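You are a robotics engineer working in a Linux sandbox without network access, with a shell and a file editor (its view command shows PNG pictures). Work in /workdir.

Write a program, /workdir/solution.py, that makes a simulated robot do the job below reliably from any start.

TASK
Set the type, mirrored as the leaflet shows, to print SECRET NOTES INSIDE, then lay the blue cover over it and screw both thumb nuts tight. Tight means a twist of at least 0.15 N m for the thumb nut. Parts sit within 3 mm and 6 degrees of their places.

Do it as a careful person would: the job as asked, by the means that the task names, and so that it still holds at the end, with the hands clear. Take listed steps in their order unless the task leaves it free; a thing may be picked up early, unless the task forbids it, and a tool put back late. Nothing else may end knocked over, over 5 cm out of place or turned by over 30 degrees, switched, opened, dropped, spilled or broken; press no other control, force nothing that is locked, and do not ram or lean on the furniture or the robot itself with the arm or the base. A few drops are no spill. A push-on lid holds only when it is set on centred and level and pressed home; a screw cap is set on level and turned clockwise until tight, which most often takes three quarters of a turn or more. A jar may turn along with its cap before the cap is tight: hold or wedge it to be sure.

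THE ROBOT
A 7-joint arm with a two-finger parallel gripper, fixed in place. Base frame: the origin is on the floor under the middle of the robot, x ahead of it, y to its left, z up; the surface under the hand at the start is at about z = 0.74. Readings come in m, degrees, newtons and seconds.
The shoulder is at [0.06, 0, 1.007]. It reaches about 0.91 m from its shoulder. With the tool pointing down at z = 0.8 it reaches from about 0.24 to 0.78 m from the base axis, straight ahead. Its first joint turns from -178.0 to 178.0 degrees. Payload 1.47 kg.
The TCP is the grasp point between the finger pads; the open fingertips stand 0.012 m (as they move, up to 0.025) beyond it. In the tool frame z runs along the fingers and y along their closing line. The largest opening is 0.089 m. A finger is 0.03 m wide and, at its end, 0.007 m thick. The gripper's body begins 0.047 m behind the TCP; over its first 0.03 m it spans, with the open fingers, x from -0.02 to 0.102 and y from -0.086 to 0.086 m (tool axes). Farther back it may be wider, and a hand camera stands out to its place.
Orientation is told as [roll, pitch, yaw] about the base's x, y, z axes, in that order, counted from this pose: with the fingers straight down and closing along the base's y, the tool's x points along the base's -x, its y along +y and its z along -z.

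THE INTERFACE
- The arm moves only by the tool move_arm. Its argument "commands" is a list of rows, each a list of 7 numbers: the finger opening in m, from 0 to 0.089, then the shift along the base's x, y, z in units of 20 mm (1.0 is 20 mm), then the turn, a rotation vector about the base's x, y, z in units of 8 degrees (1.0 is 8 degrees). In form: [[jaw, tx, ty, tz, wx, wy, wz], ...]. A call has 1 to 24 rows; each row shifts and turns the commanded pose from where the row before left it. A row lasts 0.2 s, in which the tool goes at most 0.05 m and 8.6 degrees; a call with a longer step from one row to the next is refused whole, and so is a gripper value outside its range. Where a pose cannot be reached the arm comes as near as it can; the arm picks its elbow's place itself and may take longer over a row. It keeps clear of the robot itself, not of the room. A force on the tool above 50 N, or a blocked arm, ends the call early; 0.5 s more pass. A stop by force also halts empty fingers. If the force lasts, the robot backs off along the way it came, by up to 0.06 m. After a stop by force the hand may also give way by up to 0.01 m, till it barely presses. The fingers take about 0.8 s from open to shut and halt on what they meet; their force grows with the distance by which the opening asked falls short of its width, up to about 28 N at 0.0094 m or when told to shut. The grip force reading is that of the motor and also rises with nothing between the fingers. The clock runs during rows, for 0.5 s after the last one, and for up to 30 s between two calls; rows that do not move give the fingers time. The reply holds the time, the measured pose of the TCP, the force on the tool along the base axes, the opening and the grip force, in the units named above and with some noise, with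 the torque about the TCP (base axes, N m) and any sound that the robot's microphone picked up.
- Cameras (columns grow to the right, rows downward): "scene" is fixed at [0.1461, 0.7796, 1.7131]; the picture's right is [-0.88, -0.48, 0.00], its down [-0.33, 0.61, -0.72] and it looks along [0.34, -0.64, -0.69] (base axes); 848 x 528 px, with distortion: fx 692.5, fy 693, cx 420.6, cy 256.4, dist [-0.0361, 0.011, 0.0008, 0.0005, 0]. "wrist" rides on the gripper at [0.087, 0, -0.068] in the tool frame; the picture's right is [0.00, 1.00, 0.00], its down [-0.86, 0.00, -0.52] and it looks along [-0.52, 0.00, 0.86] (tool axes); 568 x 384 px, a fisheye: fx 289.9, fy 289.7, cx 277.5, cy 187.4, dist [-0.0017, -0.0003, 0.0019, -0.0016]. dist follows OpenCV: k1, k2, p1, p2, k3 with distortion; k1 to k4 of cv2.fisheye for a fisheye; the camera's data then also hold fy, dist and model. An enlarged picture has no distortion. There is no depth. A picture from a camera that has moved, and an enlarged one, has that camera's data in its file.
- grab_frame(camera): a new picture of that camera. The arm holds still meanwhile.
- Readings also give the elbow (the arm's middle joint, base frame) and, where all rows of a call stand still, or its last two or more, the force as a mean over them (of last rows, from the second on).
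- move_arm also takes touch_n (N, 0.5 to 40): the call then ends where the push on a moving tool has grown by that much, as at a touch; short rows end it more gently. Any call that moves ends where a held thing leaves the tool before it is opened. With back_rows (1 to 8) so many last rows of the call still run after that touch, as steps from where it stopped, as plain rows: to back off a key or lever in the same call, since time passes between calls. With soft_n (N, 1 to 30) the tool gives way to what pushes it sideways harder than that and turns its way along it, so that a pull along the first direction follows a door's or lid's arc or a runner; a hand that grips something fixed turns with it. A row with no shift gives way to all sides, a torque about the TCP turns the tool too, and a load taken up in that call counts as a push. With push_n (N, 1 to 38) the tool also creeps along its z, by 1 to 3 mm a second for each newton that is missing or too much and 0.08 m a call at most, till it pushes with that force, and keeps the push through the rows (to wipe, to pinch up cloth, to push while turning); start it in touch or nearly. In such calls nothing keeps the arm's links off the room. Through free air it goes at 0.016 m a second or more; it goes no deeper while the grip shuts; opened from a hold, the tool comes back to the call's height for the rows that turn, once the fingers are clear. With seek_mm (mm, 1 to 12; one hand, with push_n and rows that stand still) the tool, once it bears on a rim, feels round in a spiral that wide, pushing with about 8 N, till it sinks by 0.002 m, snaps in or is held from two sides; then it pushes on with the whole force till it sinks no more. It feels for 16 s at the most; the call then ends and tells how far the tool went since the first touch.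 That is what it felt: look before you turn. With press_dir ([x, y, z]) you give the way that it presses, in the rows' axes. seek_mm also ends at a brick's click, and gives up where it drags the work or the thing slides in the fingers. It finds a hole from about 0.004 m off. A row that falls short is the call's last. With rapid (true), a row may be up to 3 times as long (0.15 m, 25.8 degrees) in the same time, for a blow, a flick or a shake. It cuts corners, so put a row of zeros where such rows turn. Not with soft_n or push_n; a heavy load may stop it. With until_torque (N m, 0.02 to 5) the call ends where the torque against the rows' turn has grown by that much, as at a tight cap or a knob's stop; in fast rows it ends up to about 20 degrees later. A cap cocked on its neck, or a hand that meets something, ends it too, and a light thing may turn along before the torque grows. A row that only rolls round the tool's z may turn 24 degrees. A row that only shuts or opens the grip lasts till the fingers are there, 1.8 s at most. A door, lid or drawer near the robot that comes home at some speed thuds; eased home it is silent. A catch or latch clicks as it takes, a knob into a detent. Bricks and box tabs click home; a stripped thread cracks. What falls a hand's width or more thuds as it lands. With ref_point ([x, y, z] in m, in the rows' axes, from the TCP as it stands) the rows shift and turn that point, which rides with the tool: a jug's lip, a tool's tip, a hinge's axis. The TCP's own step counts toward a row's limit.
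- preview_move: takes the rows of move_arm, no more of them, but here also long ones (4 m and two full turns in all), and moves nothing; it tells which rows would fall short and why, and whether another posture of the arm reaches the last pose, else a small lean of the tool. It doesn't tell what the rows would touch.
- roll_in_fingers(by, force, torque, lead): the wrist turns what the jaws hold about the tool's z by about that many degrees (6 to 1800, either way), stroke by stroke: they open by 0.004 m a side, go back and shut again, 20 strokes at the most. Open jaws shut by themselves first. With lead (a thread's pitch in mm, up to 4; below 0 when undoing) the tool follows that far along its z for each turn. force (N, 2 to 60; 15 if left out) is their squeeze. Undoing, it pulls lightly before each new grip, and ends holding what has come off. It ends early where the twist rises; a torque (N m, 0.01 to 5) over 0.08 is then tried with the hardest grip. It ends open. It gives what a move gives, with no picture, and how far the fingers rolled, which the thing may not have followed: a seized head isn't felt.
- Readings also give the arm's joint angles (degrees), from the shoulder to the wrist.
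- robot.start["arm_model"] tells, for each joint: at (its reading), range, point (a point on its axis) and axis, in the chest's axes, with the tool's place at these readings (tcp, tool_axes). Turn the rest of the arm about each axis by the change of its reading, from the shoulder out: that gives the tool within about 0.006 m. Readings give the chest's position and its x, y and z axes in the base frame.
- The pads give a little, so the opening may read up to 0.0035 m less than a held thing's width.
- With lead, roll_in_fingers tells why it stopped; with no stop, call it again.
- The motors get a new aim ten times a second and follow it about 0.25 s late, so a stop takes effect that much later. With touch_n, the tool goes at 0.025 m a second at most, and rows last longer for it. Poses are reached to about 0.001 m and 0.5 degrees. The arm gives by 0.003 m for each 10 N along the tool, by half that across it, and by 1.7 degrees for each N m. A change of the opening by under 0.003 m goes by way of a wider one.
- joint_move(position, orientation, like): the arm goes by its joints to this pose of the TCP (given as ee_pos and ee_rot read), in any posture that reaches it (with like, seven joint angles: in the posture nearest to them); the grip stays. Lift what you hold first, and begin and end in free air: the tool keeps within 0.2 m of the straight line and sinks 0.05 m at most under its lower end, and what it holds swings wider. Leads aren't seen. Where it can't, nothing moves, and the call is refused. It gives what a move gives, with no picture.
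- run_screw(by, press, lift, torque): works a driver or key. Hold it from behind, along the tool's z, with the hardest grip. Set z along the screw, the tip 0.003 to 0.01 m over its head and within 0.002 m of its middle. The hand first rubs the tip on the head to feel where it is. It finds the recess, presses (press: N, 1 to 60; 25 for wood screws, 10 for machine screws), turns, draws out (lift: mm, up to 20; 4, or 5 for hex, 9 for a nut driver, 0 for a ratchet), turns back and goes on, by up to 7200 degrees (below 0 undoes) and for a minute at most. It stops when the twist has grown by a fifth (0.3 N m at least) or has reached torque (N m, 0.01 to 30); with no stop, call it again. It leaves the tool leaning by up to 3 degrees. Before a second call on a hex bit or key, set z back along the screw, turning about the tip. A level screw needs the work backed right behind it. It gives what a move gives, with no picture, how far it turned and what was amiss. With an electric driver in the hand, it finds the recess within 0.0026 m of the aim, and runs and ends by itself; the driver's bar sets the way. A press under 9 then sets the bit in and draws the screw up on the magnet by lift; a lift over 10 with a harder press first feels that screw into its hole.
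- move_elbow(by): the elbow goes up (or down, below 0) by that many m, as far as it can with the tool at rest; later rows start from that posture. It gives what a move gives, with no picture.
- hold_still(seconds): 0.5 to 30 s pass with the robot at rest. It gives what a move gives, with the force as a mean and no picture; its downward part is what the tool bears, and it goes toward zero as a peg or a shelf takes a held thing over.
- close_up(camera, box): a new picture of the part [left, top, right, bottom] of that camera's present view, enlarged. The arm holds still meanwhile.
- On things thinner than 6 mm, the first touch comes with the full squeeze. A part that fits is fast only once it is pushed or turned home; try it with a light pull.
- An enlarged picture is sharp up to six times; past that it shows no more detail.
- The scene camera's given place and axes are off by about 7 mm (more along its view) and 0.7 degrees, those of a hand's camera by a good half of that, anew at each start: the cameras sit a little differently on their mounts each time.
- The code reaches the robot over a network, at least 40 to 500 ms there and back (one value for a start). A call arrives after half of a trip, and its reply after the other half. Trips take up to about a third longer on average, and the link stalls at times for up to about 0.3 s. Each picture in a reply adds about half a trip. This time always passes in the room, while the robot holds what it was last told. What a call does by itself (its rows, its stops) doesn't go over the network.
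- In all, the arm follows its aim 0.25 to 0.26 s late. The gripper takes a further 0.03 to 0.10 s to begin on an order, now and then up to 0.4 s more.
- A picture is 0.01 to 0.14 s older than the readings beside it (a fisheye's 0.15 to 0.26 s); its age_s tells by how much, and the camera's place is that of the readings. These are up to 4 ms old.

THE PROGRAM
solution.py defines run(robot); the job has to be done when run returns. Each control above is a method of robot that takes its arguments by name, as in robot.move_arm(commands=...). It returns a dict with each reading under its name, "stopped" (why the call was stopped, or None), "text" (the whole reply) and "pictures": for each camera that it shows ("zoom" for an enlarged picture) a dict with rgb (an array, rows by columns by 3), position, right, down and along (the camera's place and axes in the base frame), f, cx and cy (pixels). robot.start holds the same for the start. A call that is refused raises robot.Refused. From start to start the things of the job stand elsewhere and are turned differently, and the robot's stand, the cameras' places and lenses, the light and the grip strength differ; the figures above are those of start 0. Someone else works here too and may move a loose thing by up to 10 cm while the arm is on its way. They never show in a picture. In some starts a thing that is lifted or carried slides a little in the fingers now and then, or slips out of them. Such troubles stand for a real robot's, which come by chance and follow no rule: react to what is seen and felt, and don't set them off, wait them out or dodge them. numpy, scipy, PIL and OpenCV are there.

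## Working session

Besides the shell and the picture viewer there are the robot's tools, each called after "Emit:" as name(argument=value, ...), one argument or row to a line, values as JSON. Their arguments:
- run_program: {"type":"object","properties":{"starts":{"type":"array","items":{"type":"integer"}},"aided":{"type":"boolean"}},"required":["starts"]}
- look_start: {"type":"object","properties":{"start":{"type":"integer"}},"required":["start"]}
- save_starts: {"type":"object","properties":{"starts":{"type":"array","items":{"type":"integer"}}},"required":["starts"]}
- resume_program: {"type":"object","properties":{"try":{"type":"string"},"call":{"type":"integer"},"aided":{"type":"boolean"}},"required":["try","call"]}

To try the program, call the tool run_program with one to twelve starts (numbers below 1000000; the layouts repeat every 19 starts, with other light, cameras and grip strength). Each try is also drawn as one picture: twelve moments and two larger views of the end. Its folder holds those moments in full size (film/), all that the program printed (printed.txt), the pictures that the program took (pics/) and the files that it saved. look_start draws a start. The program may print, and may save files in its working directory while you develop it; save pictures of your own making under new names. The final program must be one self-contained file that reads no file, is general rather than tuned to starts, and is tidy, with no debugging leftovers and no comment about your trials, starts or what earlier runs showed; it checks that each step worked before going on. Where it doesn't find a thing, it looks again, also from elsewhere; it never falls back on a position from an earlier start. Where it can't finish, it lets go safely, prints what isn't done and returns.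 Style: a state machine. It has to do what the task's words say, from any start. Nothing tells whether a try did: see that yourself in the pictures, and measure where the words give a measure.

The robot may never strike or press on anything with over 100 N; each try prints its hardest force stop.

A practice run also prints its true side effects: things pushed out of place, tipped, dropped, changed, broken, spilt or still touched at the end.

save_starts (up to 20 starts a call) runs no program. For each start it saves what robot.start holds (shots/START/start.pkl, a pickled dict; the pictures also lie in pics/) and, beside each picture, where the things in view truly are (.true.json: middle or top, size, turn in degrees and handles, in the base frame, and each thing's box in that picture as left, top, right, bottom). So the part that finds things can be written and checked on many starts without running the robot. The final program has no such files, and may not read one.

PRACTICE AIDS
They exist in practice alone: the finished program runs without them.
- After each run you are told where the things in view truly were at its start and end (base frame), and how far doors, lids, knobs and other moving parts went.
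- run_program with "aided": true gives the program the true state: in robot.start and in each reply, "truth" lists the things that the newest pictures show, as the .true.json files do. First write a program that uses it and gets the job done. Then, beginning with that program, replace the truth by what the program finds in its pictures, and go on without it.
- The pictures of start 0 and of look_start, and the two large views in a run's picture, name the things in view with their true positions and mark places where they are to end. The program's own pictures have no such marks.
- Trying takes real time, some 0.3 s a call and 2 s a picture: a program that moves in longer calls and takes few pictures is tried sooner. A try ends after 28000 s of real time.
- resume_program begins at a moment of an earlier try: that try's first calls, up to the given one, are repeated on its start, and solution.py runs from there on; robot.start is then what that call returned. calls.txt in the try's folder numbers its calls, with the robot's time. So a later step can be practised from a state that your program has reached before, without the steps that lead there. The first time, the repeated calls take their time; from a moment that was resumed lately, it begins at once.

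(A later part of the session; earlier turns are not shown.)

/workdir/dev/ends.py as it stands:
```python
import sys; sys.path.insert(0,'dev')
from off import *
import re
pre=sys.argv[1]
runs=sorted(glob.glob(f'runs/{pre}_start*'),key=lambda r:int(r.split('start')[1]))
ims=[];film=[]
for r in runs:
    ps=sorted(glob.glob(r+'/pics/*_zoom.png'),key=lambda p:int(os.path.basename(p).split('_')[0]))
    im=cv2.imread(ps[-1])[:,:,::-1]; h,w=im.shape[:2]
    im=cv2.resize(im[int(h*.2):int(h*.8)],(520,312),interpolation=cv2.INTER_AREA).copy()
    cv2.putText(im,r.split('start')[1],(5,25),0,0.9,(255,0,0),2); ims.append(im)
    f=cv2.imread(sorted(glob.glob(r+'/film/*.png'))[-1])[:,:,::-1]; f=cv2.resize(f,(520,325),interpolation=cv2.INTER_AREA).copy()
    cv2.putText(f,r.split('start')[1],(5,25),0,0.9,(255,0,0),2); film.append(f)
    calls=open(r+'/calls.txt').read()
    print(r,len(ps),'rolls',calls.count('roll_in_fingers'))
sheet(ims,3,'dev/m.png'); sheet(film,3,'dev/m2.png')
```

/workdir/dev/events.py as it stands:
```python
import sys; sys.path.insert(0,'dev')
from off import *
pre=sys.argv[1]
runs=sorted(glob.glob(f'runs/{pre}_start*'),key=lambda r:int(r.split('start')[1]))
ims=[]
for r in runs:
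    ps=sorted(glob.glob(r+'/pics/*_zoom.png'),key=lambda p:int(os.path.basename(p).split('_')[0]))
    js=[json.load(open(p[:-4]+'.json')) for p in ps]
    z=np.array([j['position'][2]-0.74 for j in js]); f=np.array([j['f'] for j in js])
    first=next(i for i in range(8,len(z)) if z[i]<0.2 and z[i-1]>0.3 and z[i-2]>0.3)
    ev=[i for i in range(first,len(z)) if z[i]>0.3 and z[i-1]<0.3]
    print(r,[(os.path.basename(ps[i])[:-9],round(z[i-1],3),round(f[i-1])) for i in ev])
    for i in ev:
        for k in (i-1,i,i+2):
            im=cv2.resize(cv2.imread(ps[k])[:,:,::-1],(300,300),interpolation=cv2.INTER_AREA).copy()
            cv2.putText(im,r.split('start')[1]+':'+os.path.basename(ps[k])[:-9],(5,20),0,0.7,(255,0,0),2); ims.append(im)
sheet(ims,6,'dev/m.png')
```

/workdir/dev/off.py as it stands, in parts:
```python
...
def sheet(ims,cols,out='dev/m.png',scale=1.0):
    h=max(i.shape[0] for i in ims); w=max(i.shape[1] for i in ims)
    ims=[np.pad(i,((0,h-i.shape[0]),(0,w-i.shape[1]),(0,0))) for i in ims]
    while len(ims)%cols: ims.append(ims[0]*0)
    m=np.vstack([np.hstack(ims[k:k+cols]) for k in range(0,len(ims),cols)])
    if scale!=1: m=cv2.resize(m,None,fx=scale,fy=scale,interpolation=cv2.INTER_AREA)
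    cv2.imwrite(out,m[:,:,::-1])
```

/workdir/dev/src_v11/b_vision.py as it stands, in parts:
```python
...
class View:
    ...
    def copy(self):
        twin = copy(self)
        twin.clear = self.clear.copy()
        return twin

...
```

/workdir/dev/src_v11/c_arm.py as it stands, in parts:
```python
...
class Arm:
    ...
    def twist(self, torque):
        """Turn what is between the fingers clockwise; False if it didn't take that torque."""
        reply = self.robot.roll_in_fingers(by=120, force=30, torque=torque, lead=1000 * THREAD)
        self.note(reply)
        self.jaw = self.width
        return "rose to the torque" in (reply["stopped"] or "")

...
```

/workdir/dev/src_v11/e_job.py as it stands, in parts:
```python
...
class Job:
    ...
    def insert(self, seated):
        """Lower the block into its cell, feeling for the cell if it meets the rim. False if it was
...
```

```bash
cd /workdir && cmp solution.py runs/051_start97/solution.py && echo same && python3 dev/ends.py 051 && cp dev/m.png dev/ends051.png && python3 dev/events.py 051; grep -nE "DBG|log\(|open\(|truth|time\.|imwrite|pickle" solution.py; grep -n "#" solution.py; grep -n "print(" solution.py
```

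```text
same
runs/051_start97 112 rolls 4
runs/051_start98 116 rolls 4
runs/051_start99 107 rolls 4
runs/051_start100 104 rolls 4
runs/051_start101 115 rolls 5
runs/051_start102 117 rolls 4
runs/051_start103 118 rolls 5
runs/051_start104 113 rolls 4
runs/051_start105 114 rolls 3
runs/051_start106 148 rolls 5
runs/051_start107 107 rolls 4
runs/051_start108 148 rolls 8
runs/051_start97 []
runs/051_start98 [('646', np.float64(0.161), 973)]
runs/051_start99 []
runs/051_start100 []
runs/051_start101 [('650', np.float64(0.183), 947)]
runs/051_start102 [('499', np.float64(0.172), 973)]
runs/051_start103 [('391', np.float64(0.17), 971)]
runs/051_start104 [('127', np.float64(0.171), 971)]
runs/051_start105 [('107', np.float64(0.171), 971)]
runs/051_start106 [('099', np.float64(0.17), 971), ('127', np.float64(0.218), 658), ('418', np.float64(0.164), 653), ('460', np.float64(0.17), 972), ('775', np.float64(0.159), 973)]
runs/051_start107 []
21:# The robot
34:# The plate: x runs along the lines from left to right, y towards the first line
43:# The loose things, each with its origin in the middle of its underside
53:# Outlines of the mirrored letters in tenths of a mm; a second outline is a hole
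77:# ---------------------------------------------------------------- geometry
226:# ---------------------------------------------------------------- pictures
315:# ---------------------------------------------------------------- fitting outlines
449:# ---------------------------------------------------------------- finding the things
852:# ---------------------------------------------------------------- the arm
998:# ---------------------------------------------------------------- what lies where, and grasps
1323:# ---------------------------------------------------------------- the job
1354:    # -- moving and looking
1482:    # -- states: getting to know the table
1619:    # -- states: taking things
1779:    # -- states: the type
1903:    # -- states: the cover
2001:    # -- states: the nuts
2152:    # -- states: the end
300:    def footprint(self, z):
641:    area = view.footprint(table + LETTER_HEIGHT)
673:    warmth, clear, points = view.chart(view.warmth, *view.footprint(z + NUT_HEIGHT), step)
744:    chart, clear, points = view.chart(warm, *view.footprint(z), 0.001)
2159:        print("The type is set, the cover lies on it and both thumb nuts are tight.")
2178:        print(f"Stopped: {reason}. Not done: {undone or 'the last look at the work'}.")Traceback (most recent call last):
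  File "/workdir/dev/events.py", line 10, in <module>
    first=next(i for i in range(8,len(z)) if z[i]<0.2 and z[i-1]>0.3 and z[i-2]>0.3)
StopIteration
```

View /workdir/dev/ends051.png

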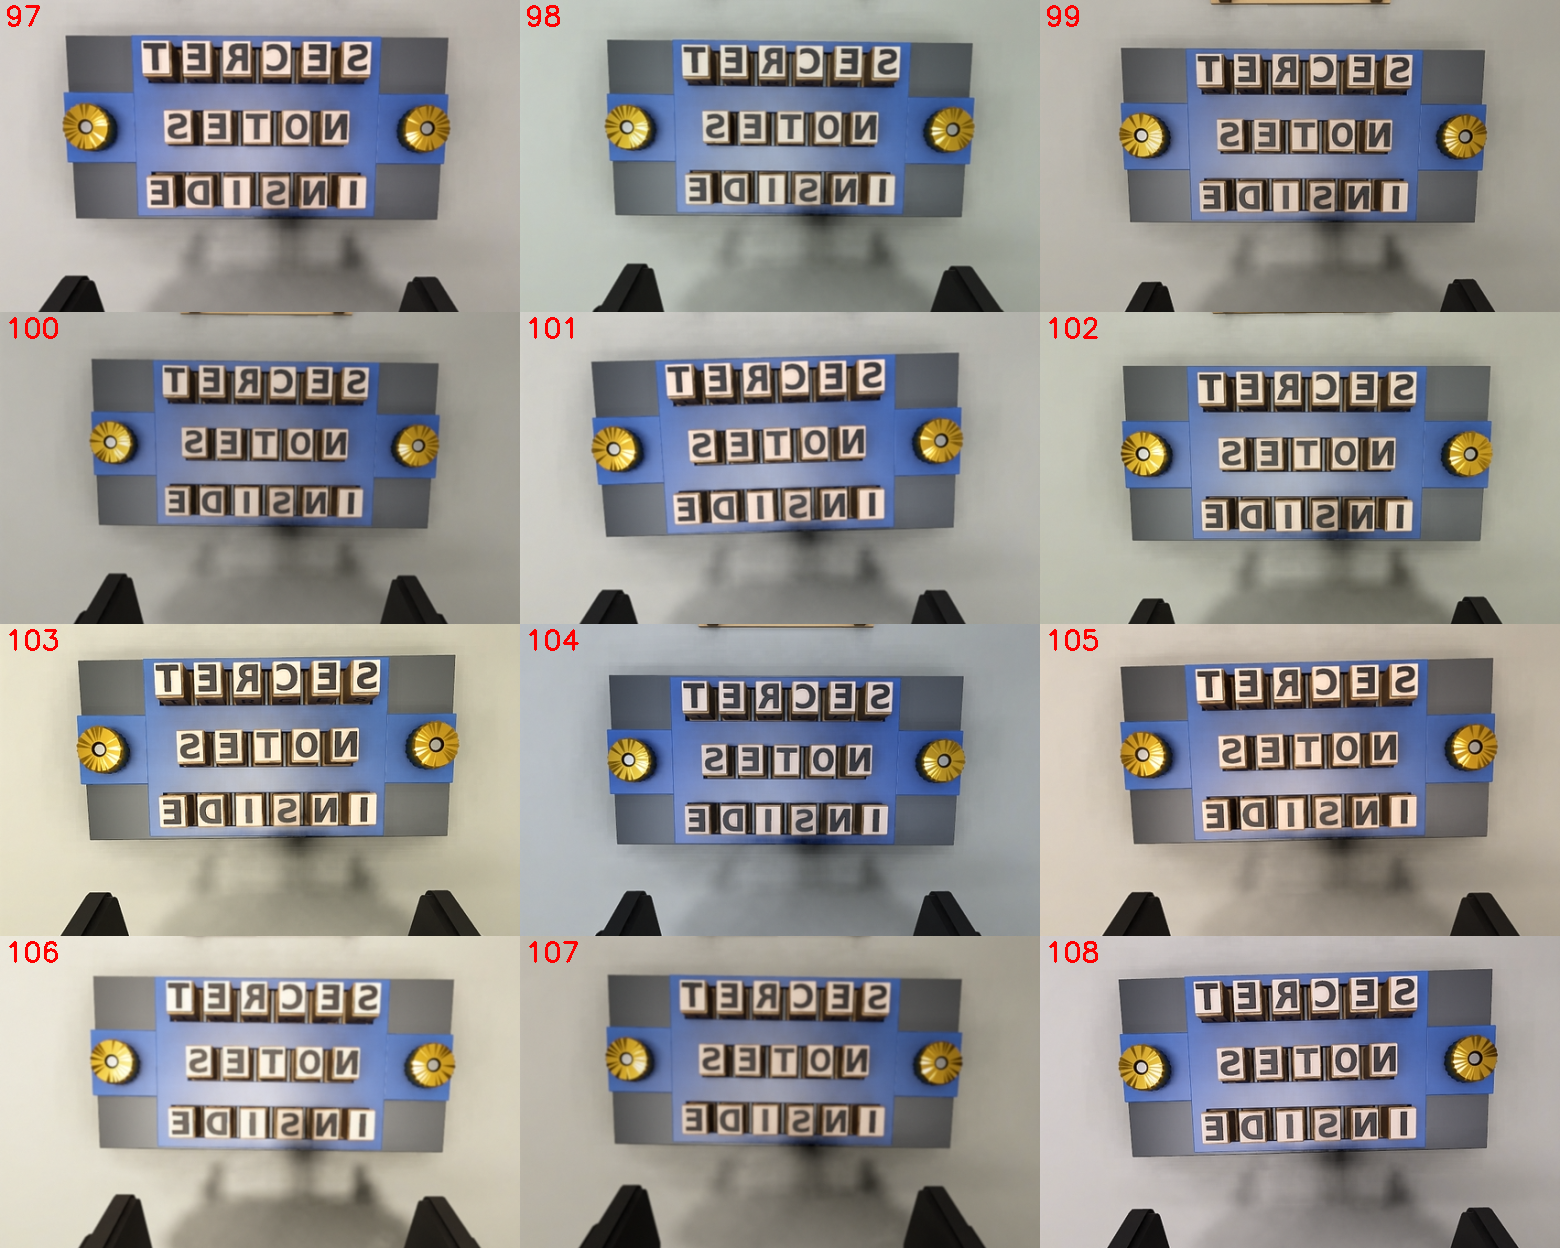

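View /workdir/dev/m.png

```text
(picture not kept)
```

```bash
cd /workdir && sed -i 's/if z\[i\]<0.2 and z\[i-1\]>0.3 and z\[i-2\]>0.3/if z[i]<0.25 and z[i-1]>0.3 and z[i-2]>0.3/' dev/events.py && python3 dev/events.py 051 | tail -1 && python3 - <<'EOF'
import sys; sys.path.insert(0,'dev')
from off import *
for s in range(97,109):
    r=f'runs/051_start{s}'
    calls=[l.split() for l in open(r+'/calls.txt')]
    print(s,[(c[0],round(float(c[1]))) for c in calls if c[-1]=='roll_in_fingers'])
r='runs/051_start108'
ps=sorted(glob.glob(r+'/pics/*_zoom.png'),key=lambda p:int(os.path.basename(p).split('_')[0]))
ims=[]
for p in ps[16:]:
    im=cv2.resize(cv2.imread(p)[:,:,::-1],(150,150),interpolation=cv2.INTER_AREA).copy(); cv2.putText(im,os.path.basename(p)[:-9],(3,14),0,0.5,(255,0,0),1); ims.append(im)
sheet(ims,12,'dev/m2.png')
EOF
```

```text
runs/051_start108 [('291', np.float64(0.17), 973), ('463', np.float64(0.165), 656), ('538', np.float64(0.171), 972)]
97 [('590', 1019), ('610', 1054), ('699', 1217), ('715', 1248)]
98 [('558', 962), ('575', 996), ('702', 1202), ('719', 1235)]
99 [('535', 875), ('554', 908), ('643', 1051), ('663', 1084)]
100 [('534', 914), ('548', 942), ('635', 1086), ('654', 1120)]
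101 [('565', 868), ('582', 898), ('695', 1084), ('715', 1131), ('732', 1162)]
102 [('612', 952), ('628', 982), ('714', 1118), ('734', 1150)]
103 [('612', 953), ('629', 980), ('646', 1011), ('734', 1164), ('752', 1195)]
104 [('621', 959), ('640', 991), ('733', 1141), ('753', 1174)]
105 [('610', 961), ('626', 990), ('728', 1160)]
106 [('680', 1013), ('697', 1052), ('815', 1234), ('832', 1269), ('851', 1302)]
107 [('568', 873), ('588', 906), ('674', 1040), ('694', 1072)]
108 [('696', 1085), ('716', 1114), ('733', 1151), ('751', 1182), ('854', 1343), ('871', 1387), ('889', 1424), ('909', 1456)]
```

View /workdir/dev/m.png

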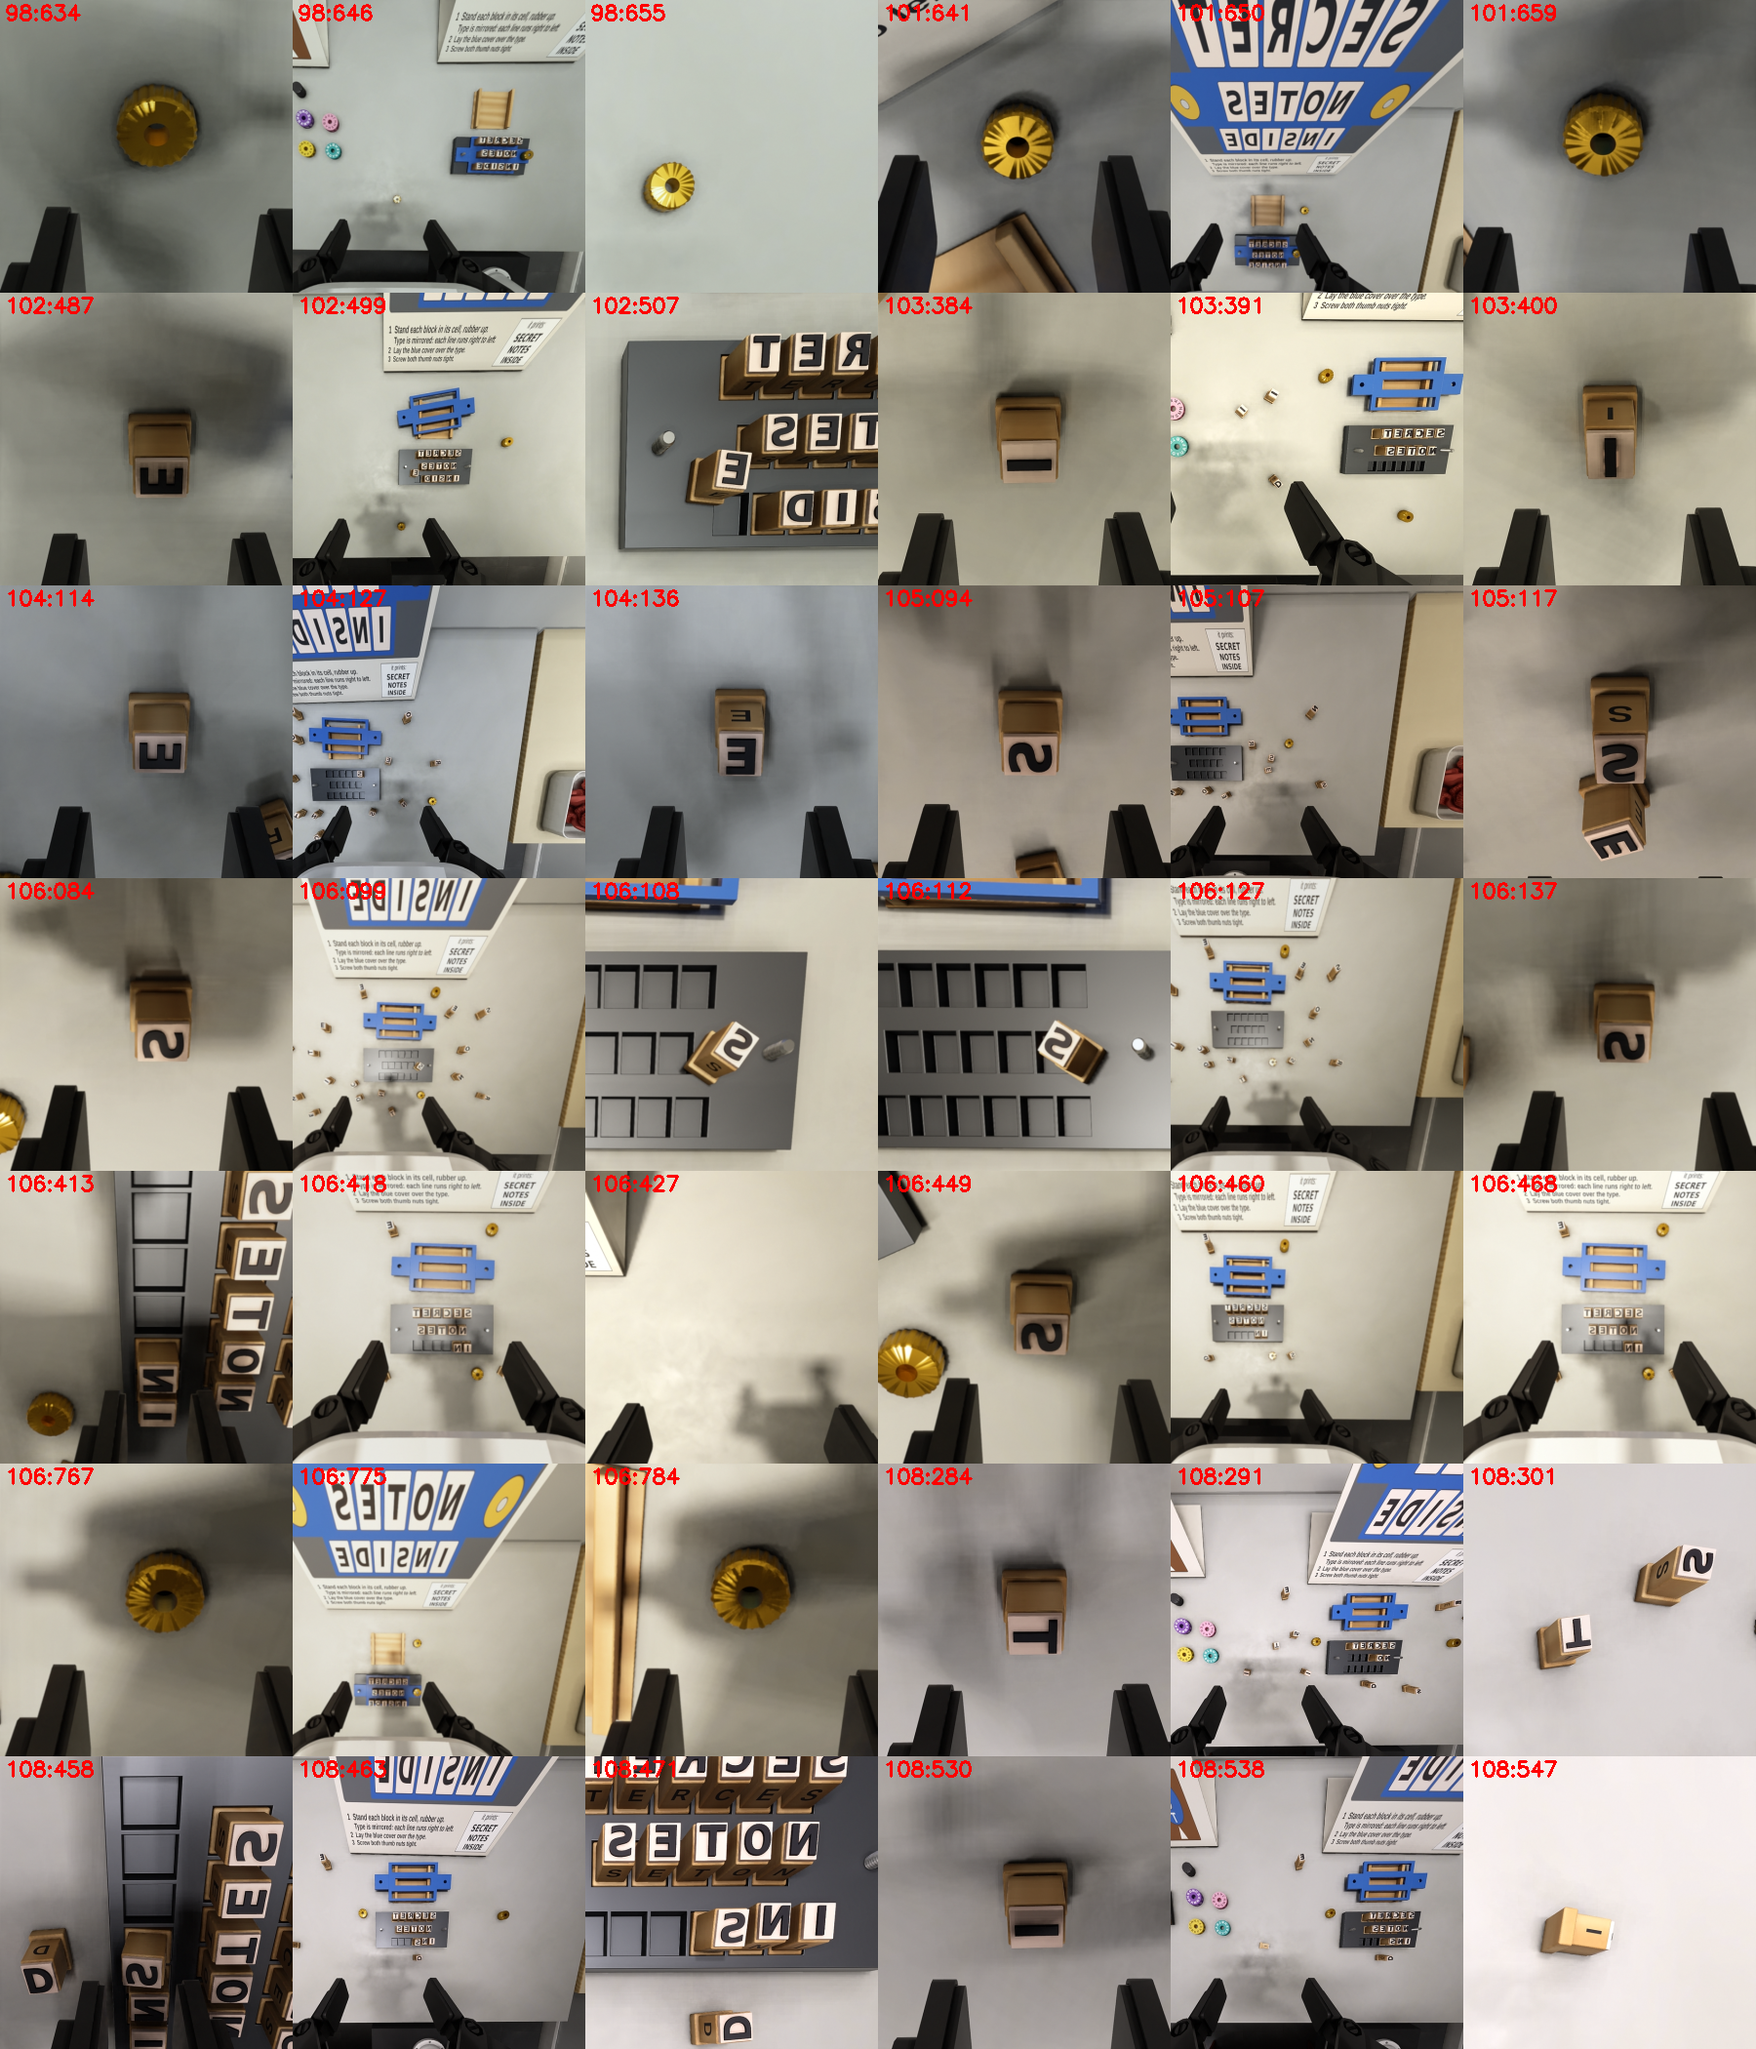

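View /workdir/dev/m2.png

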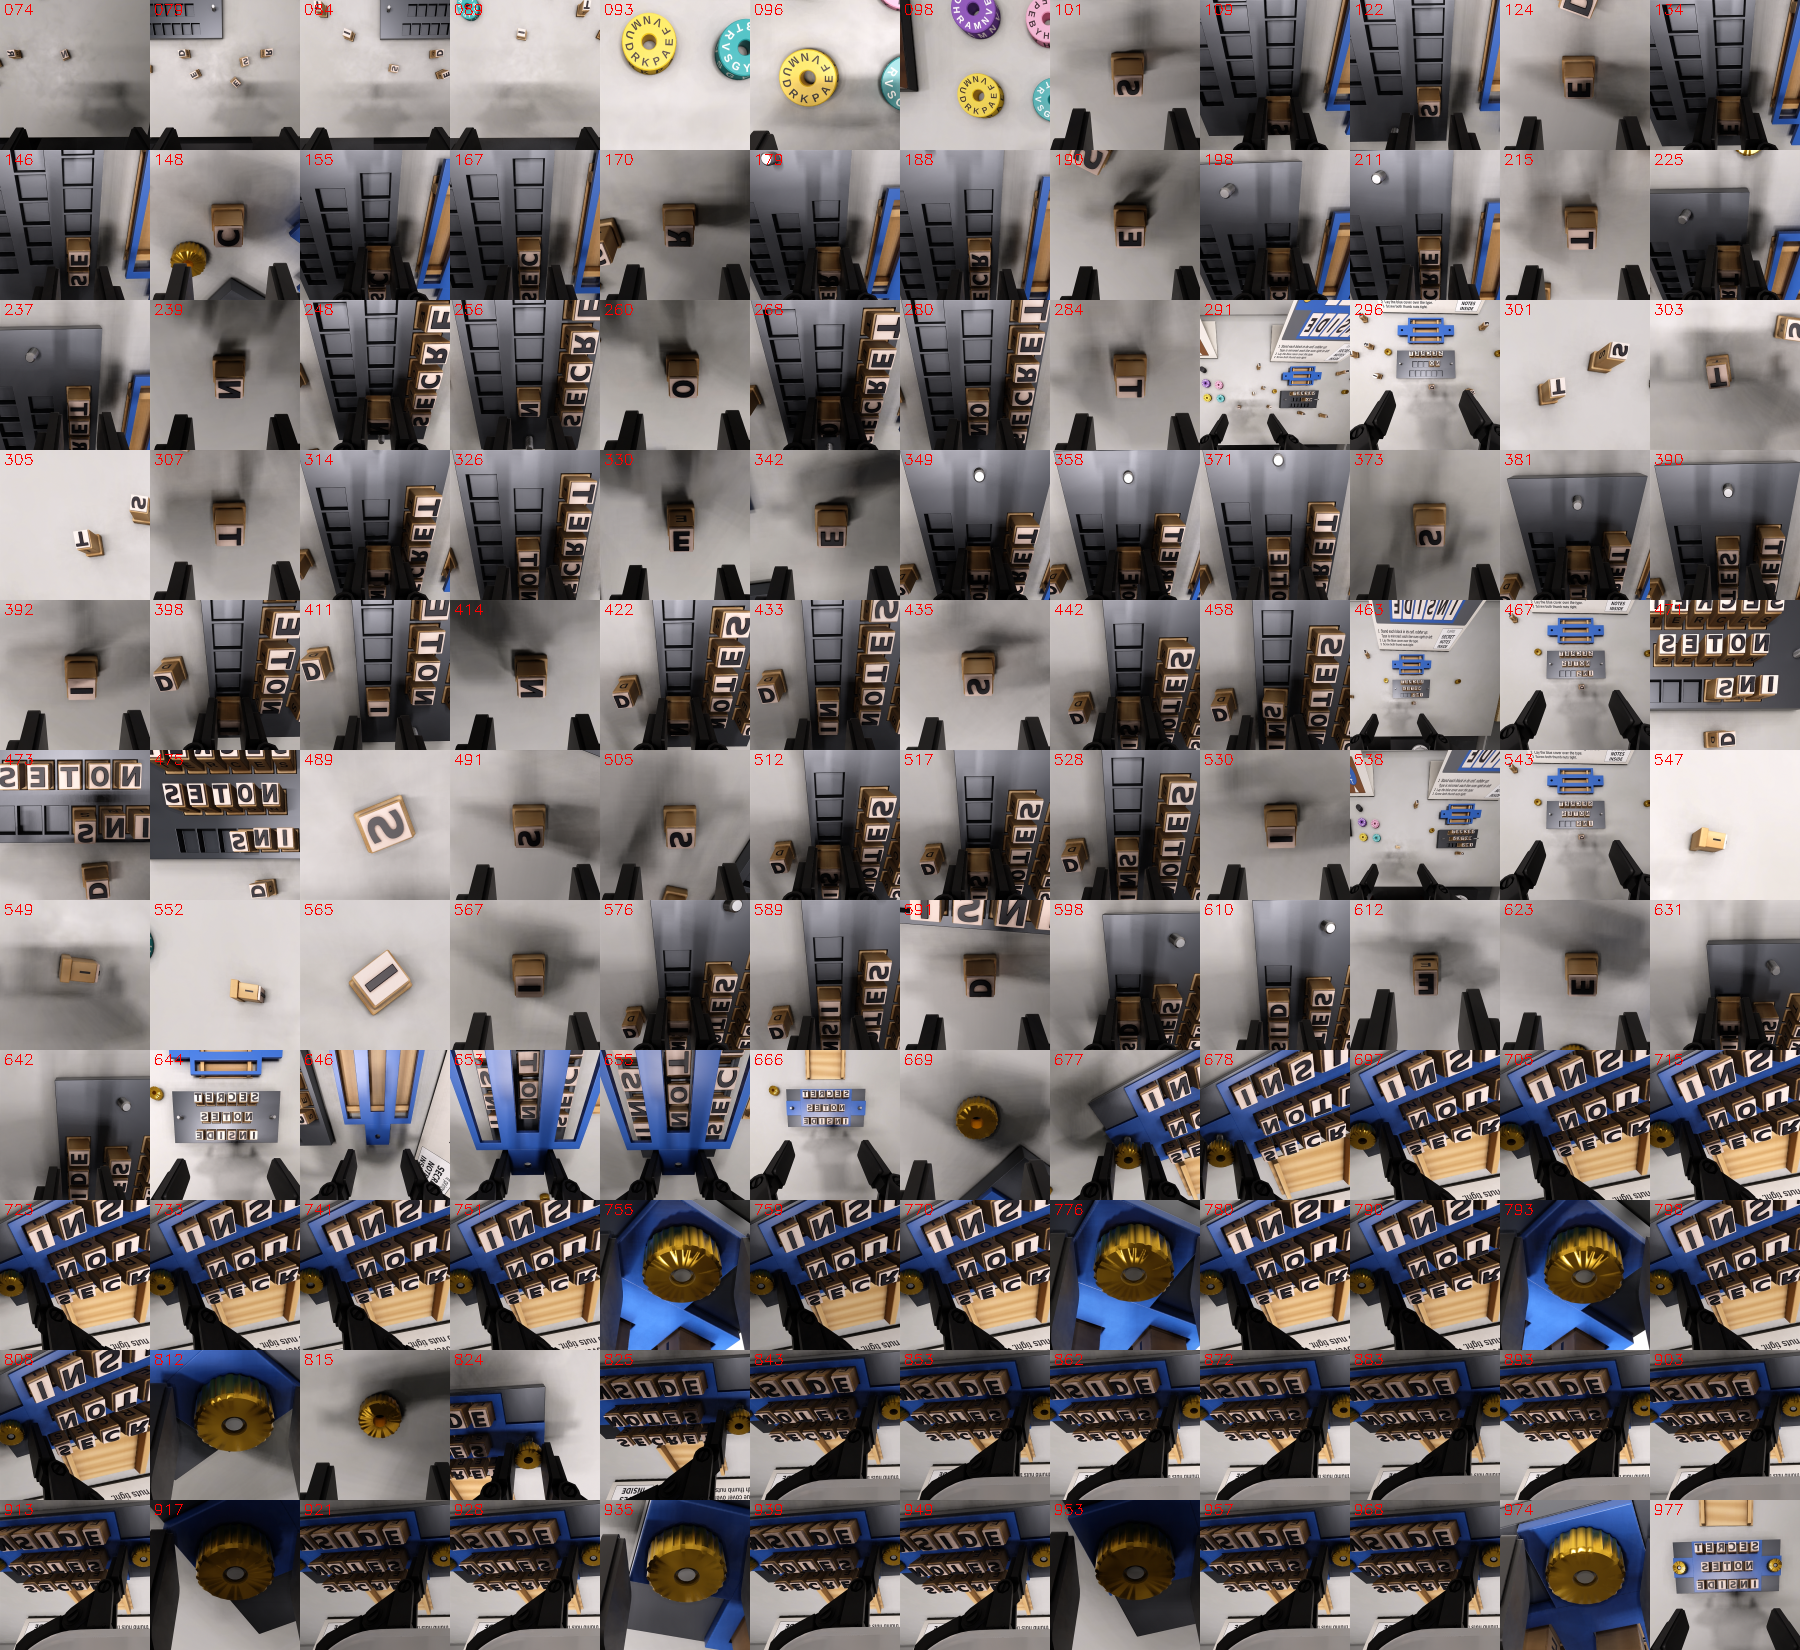

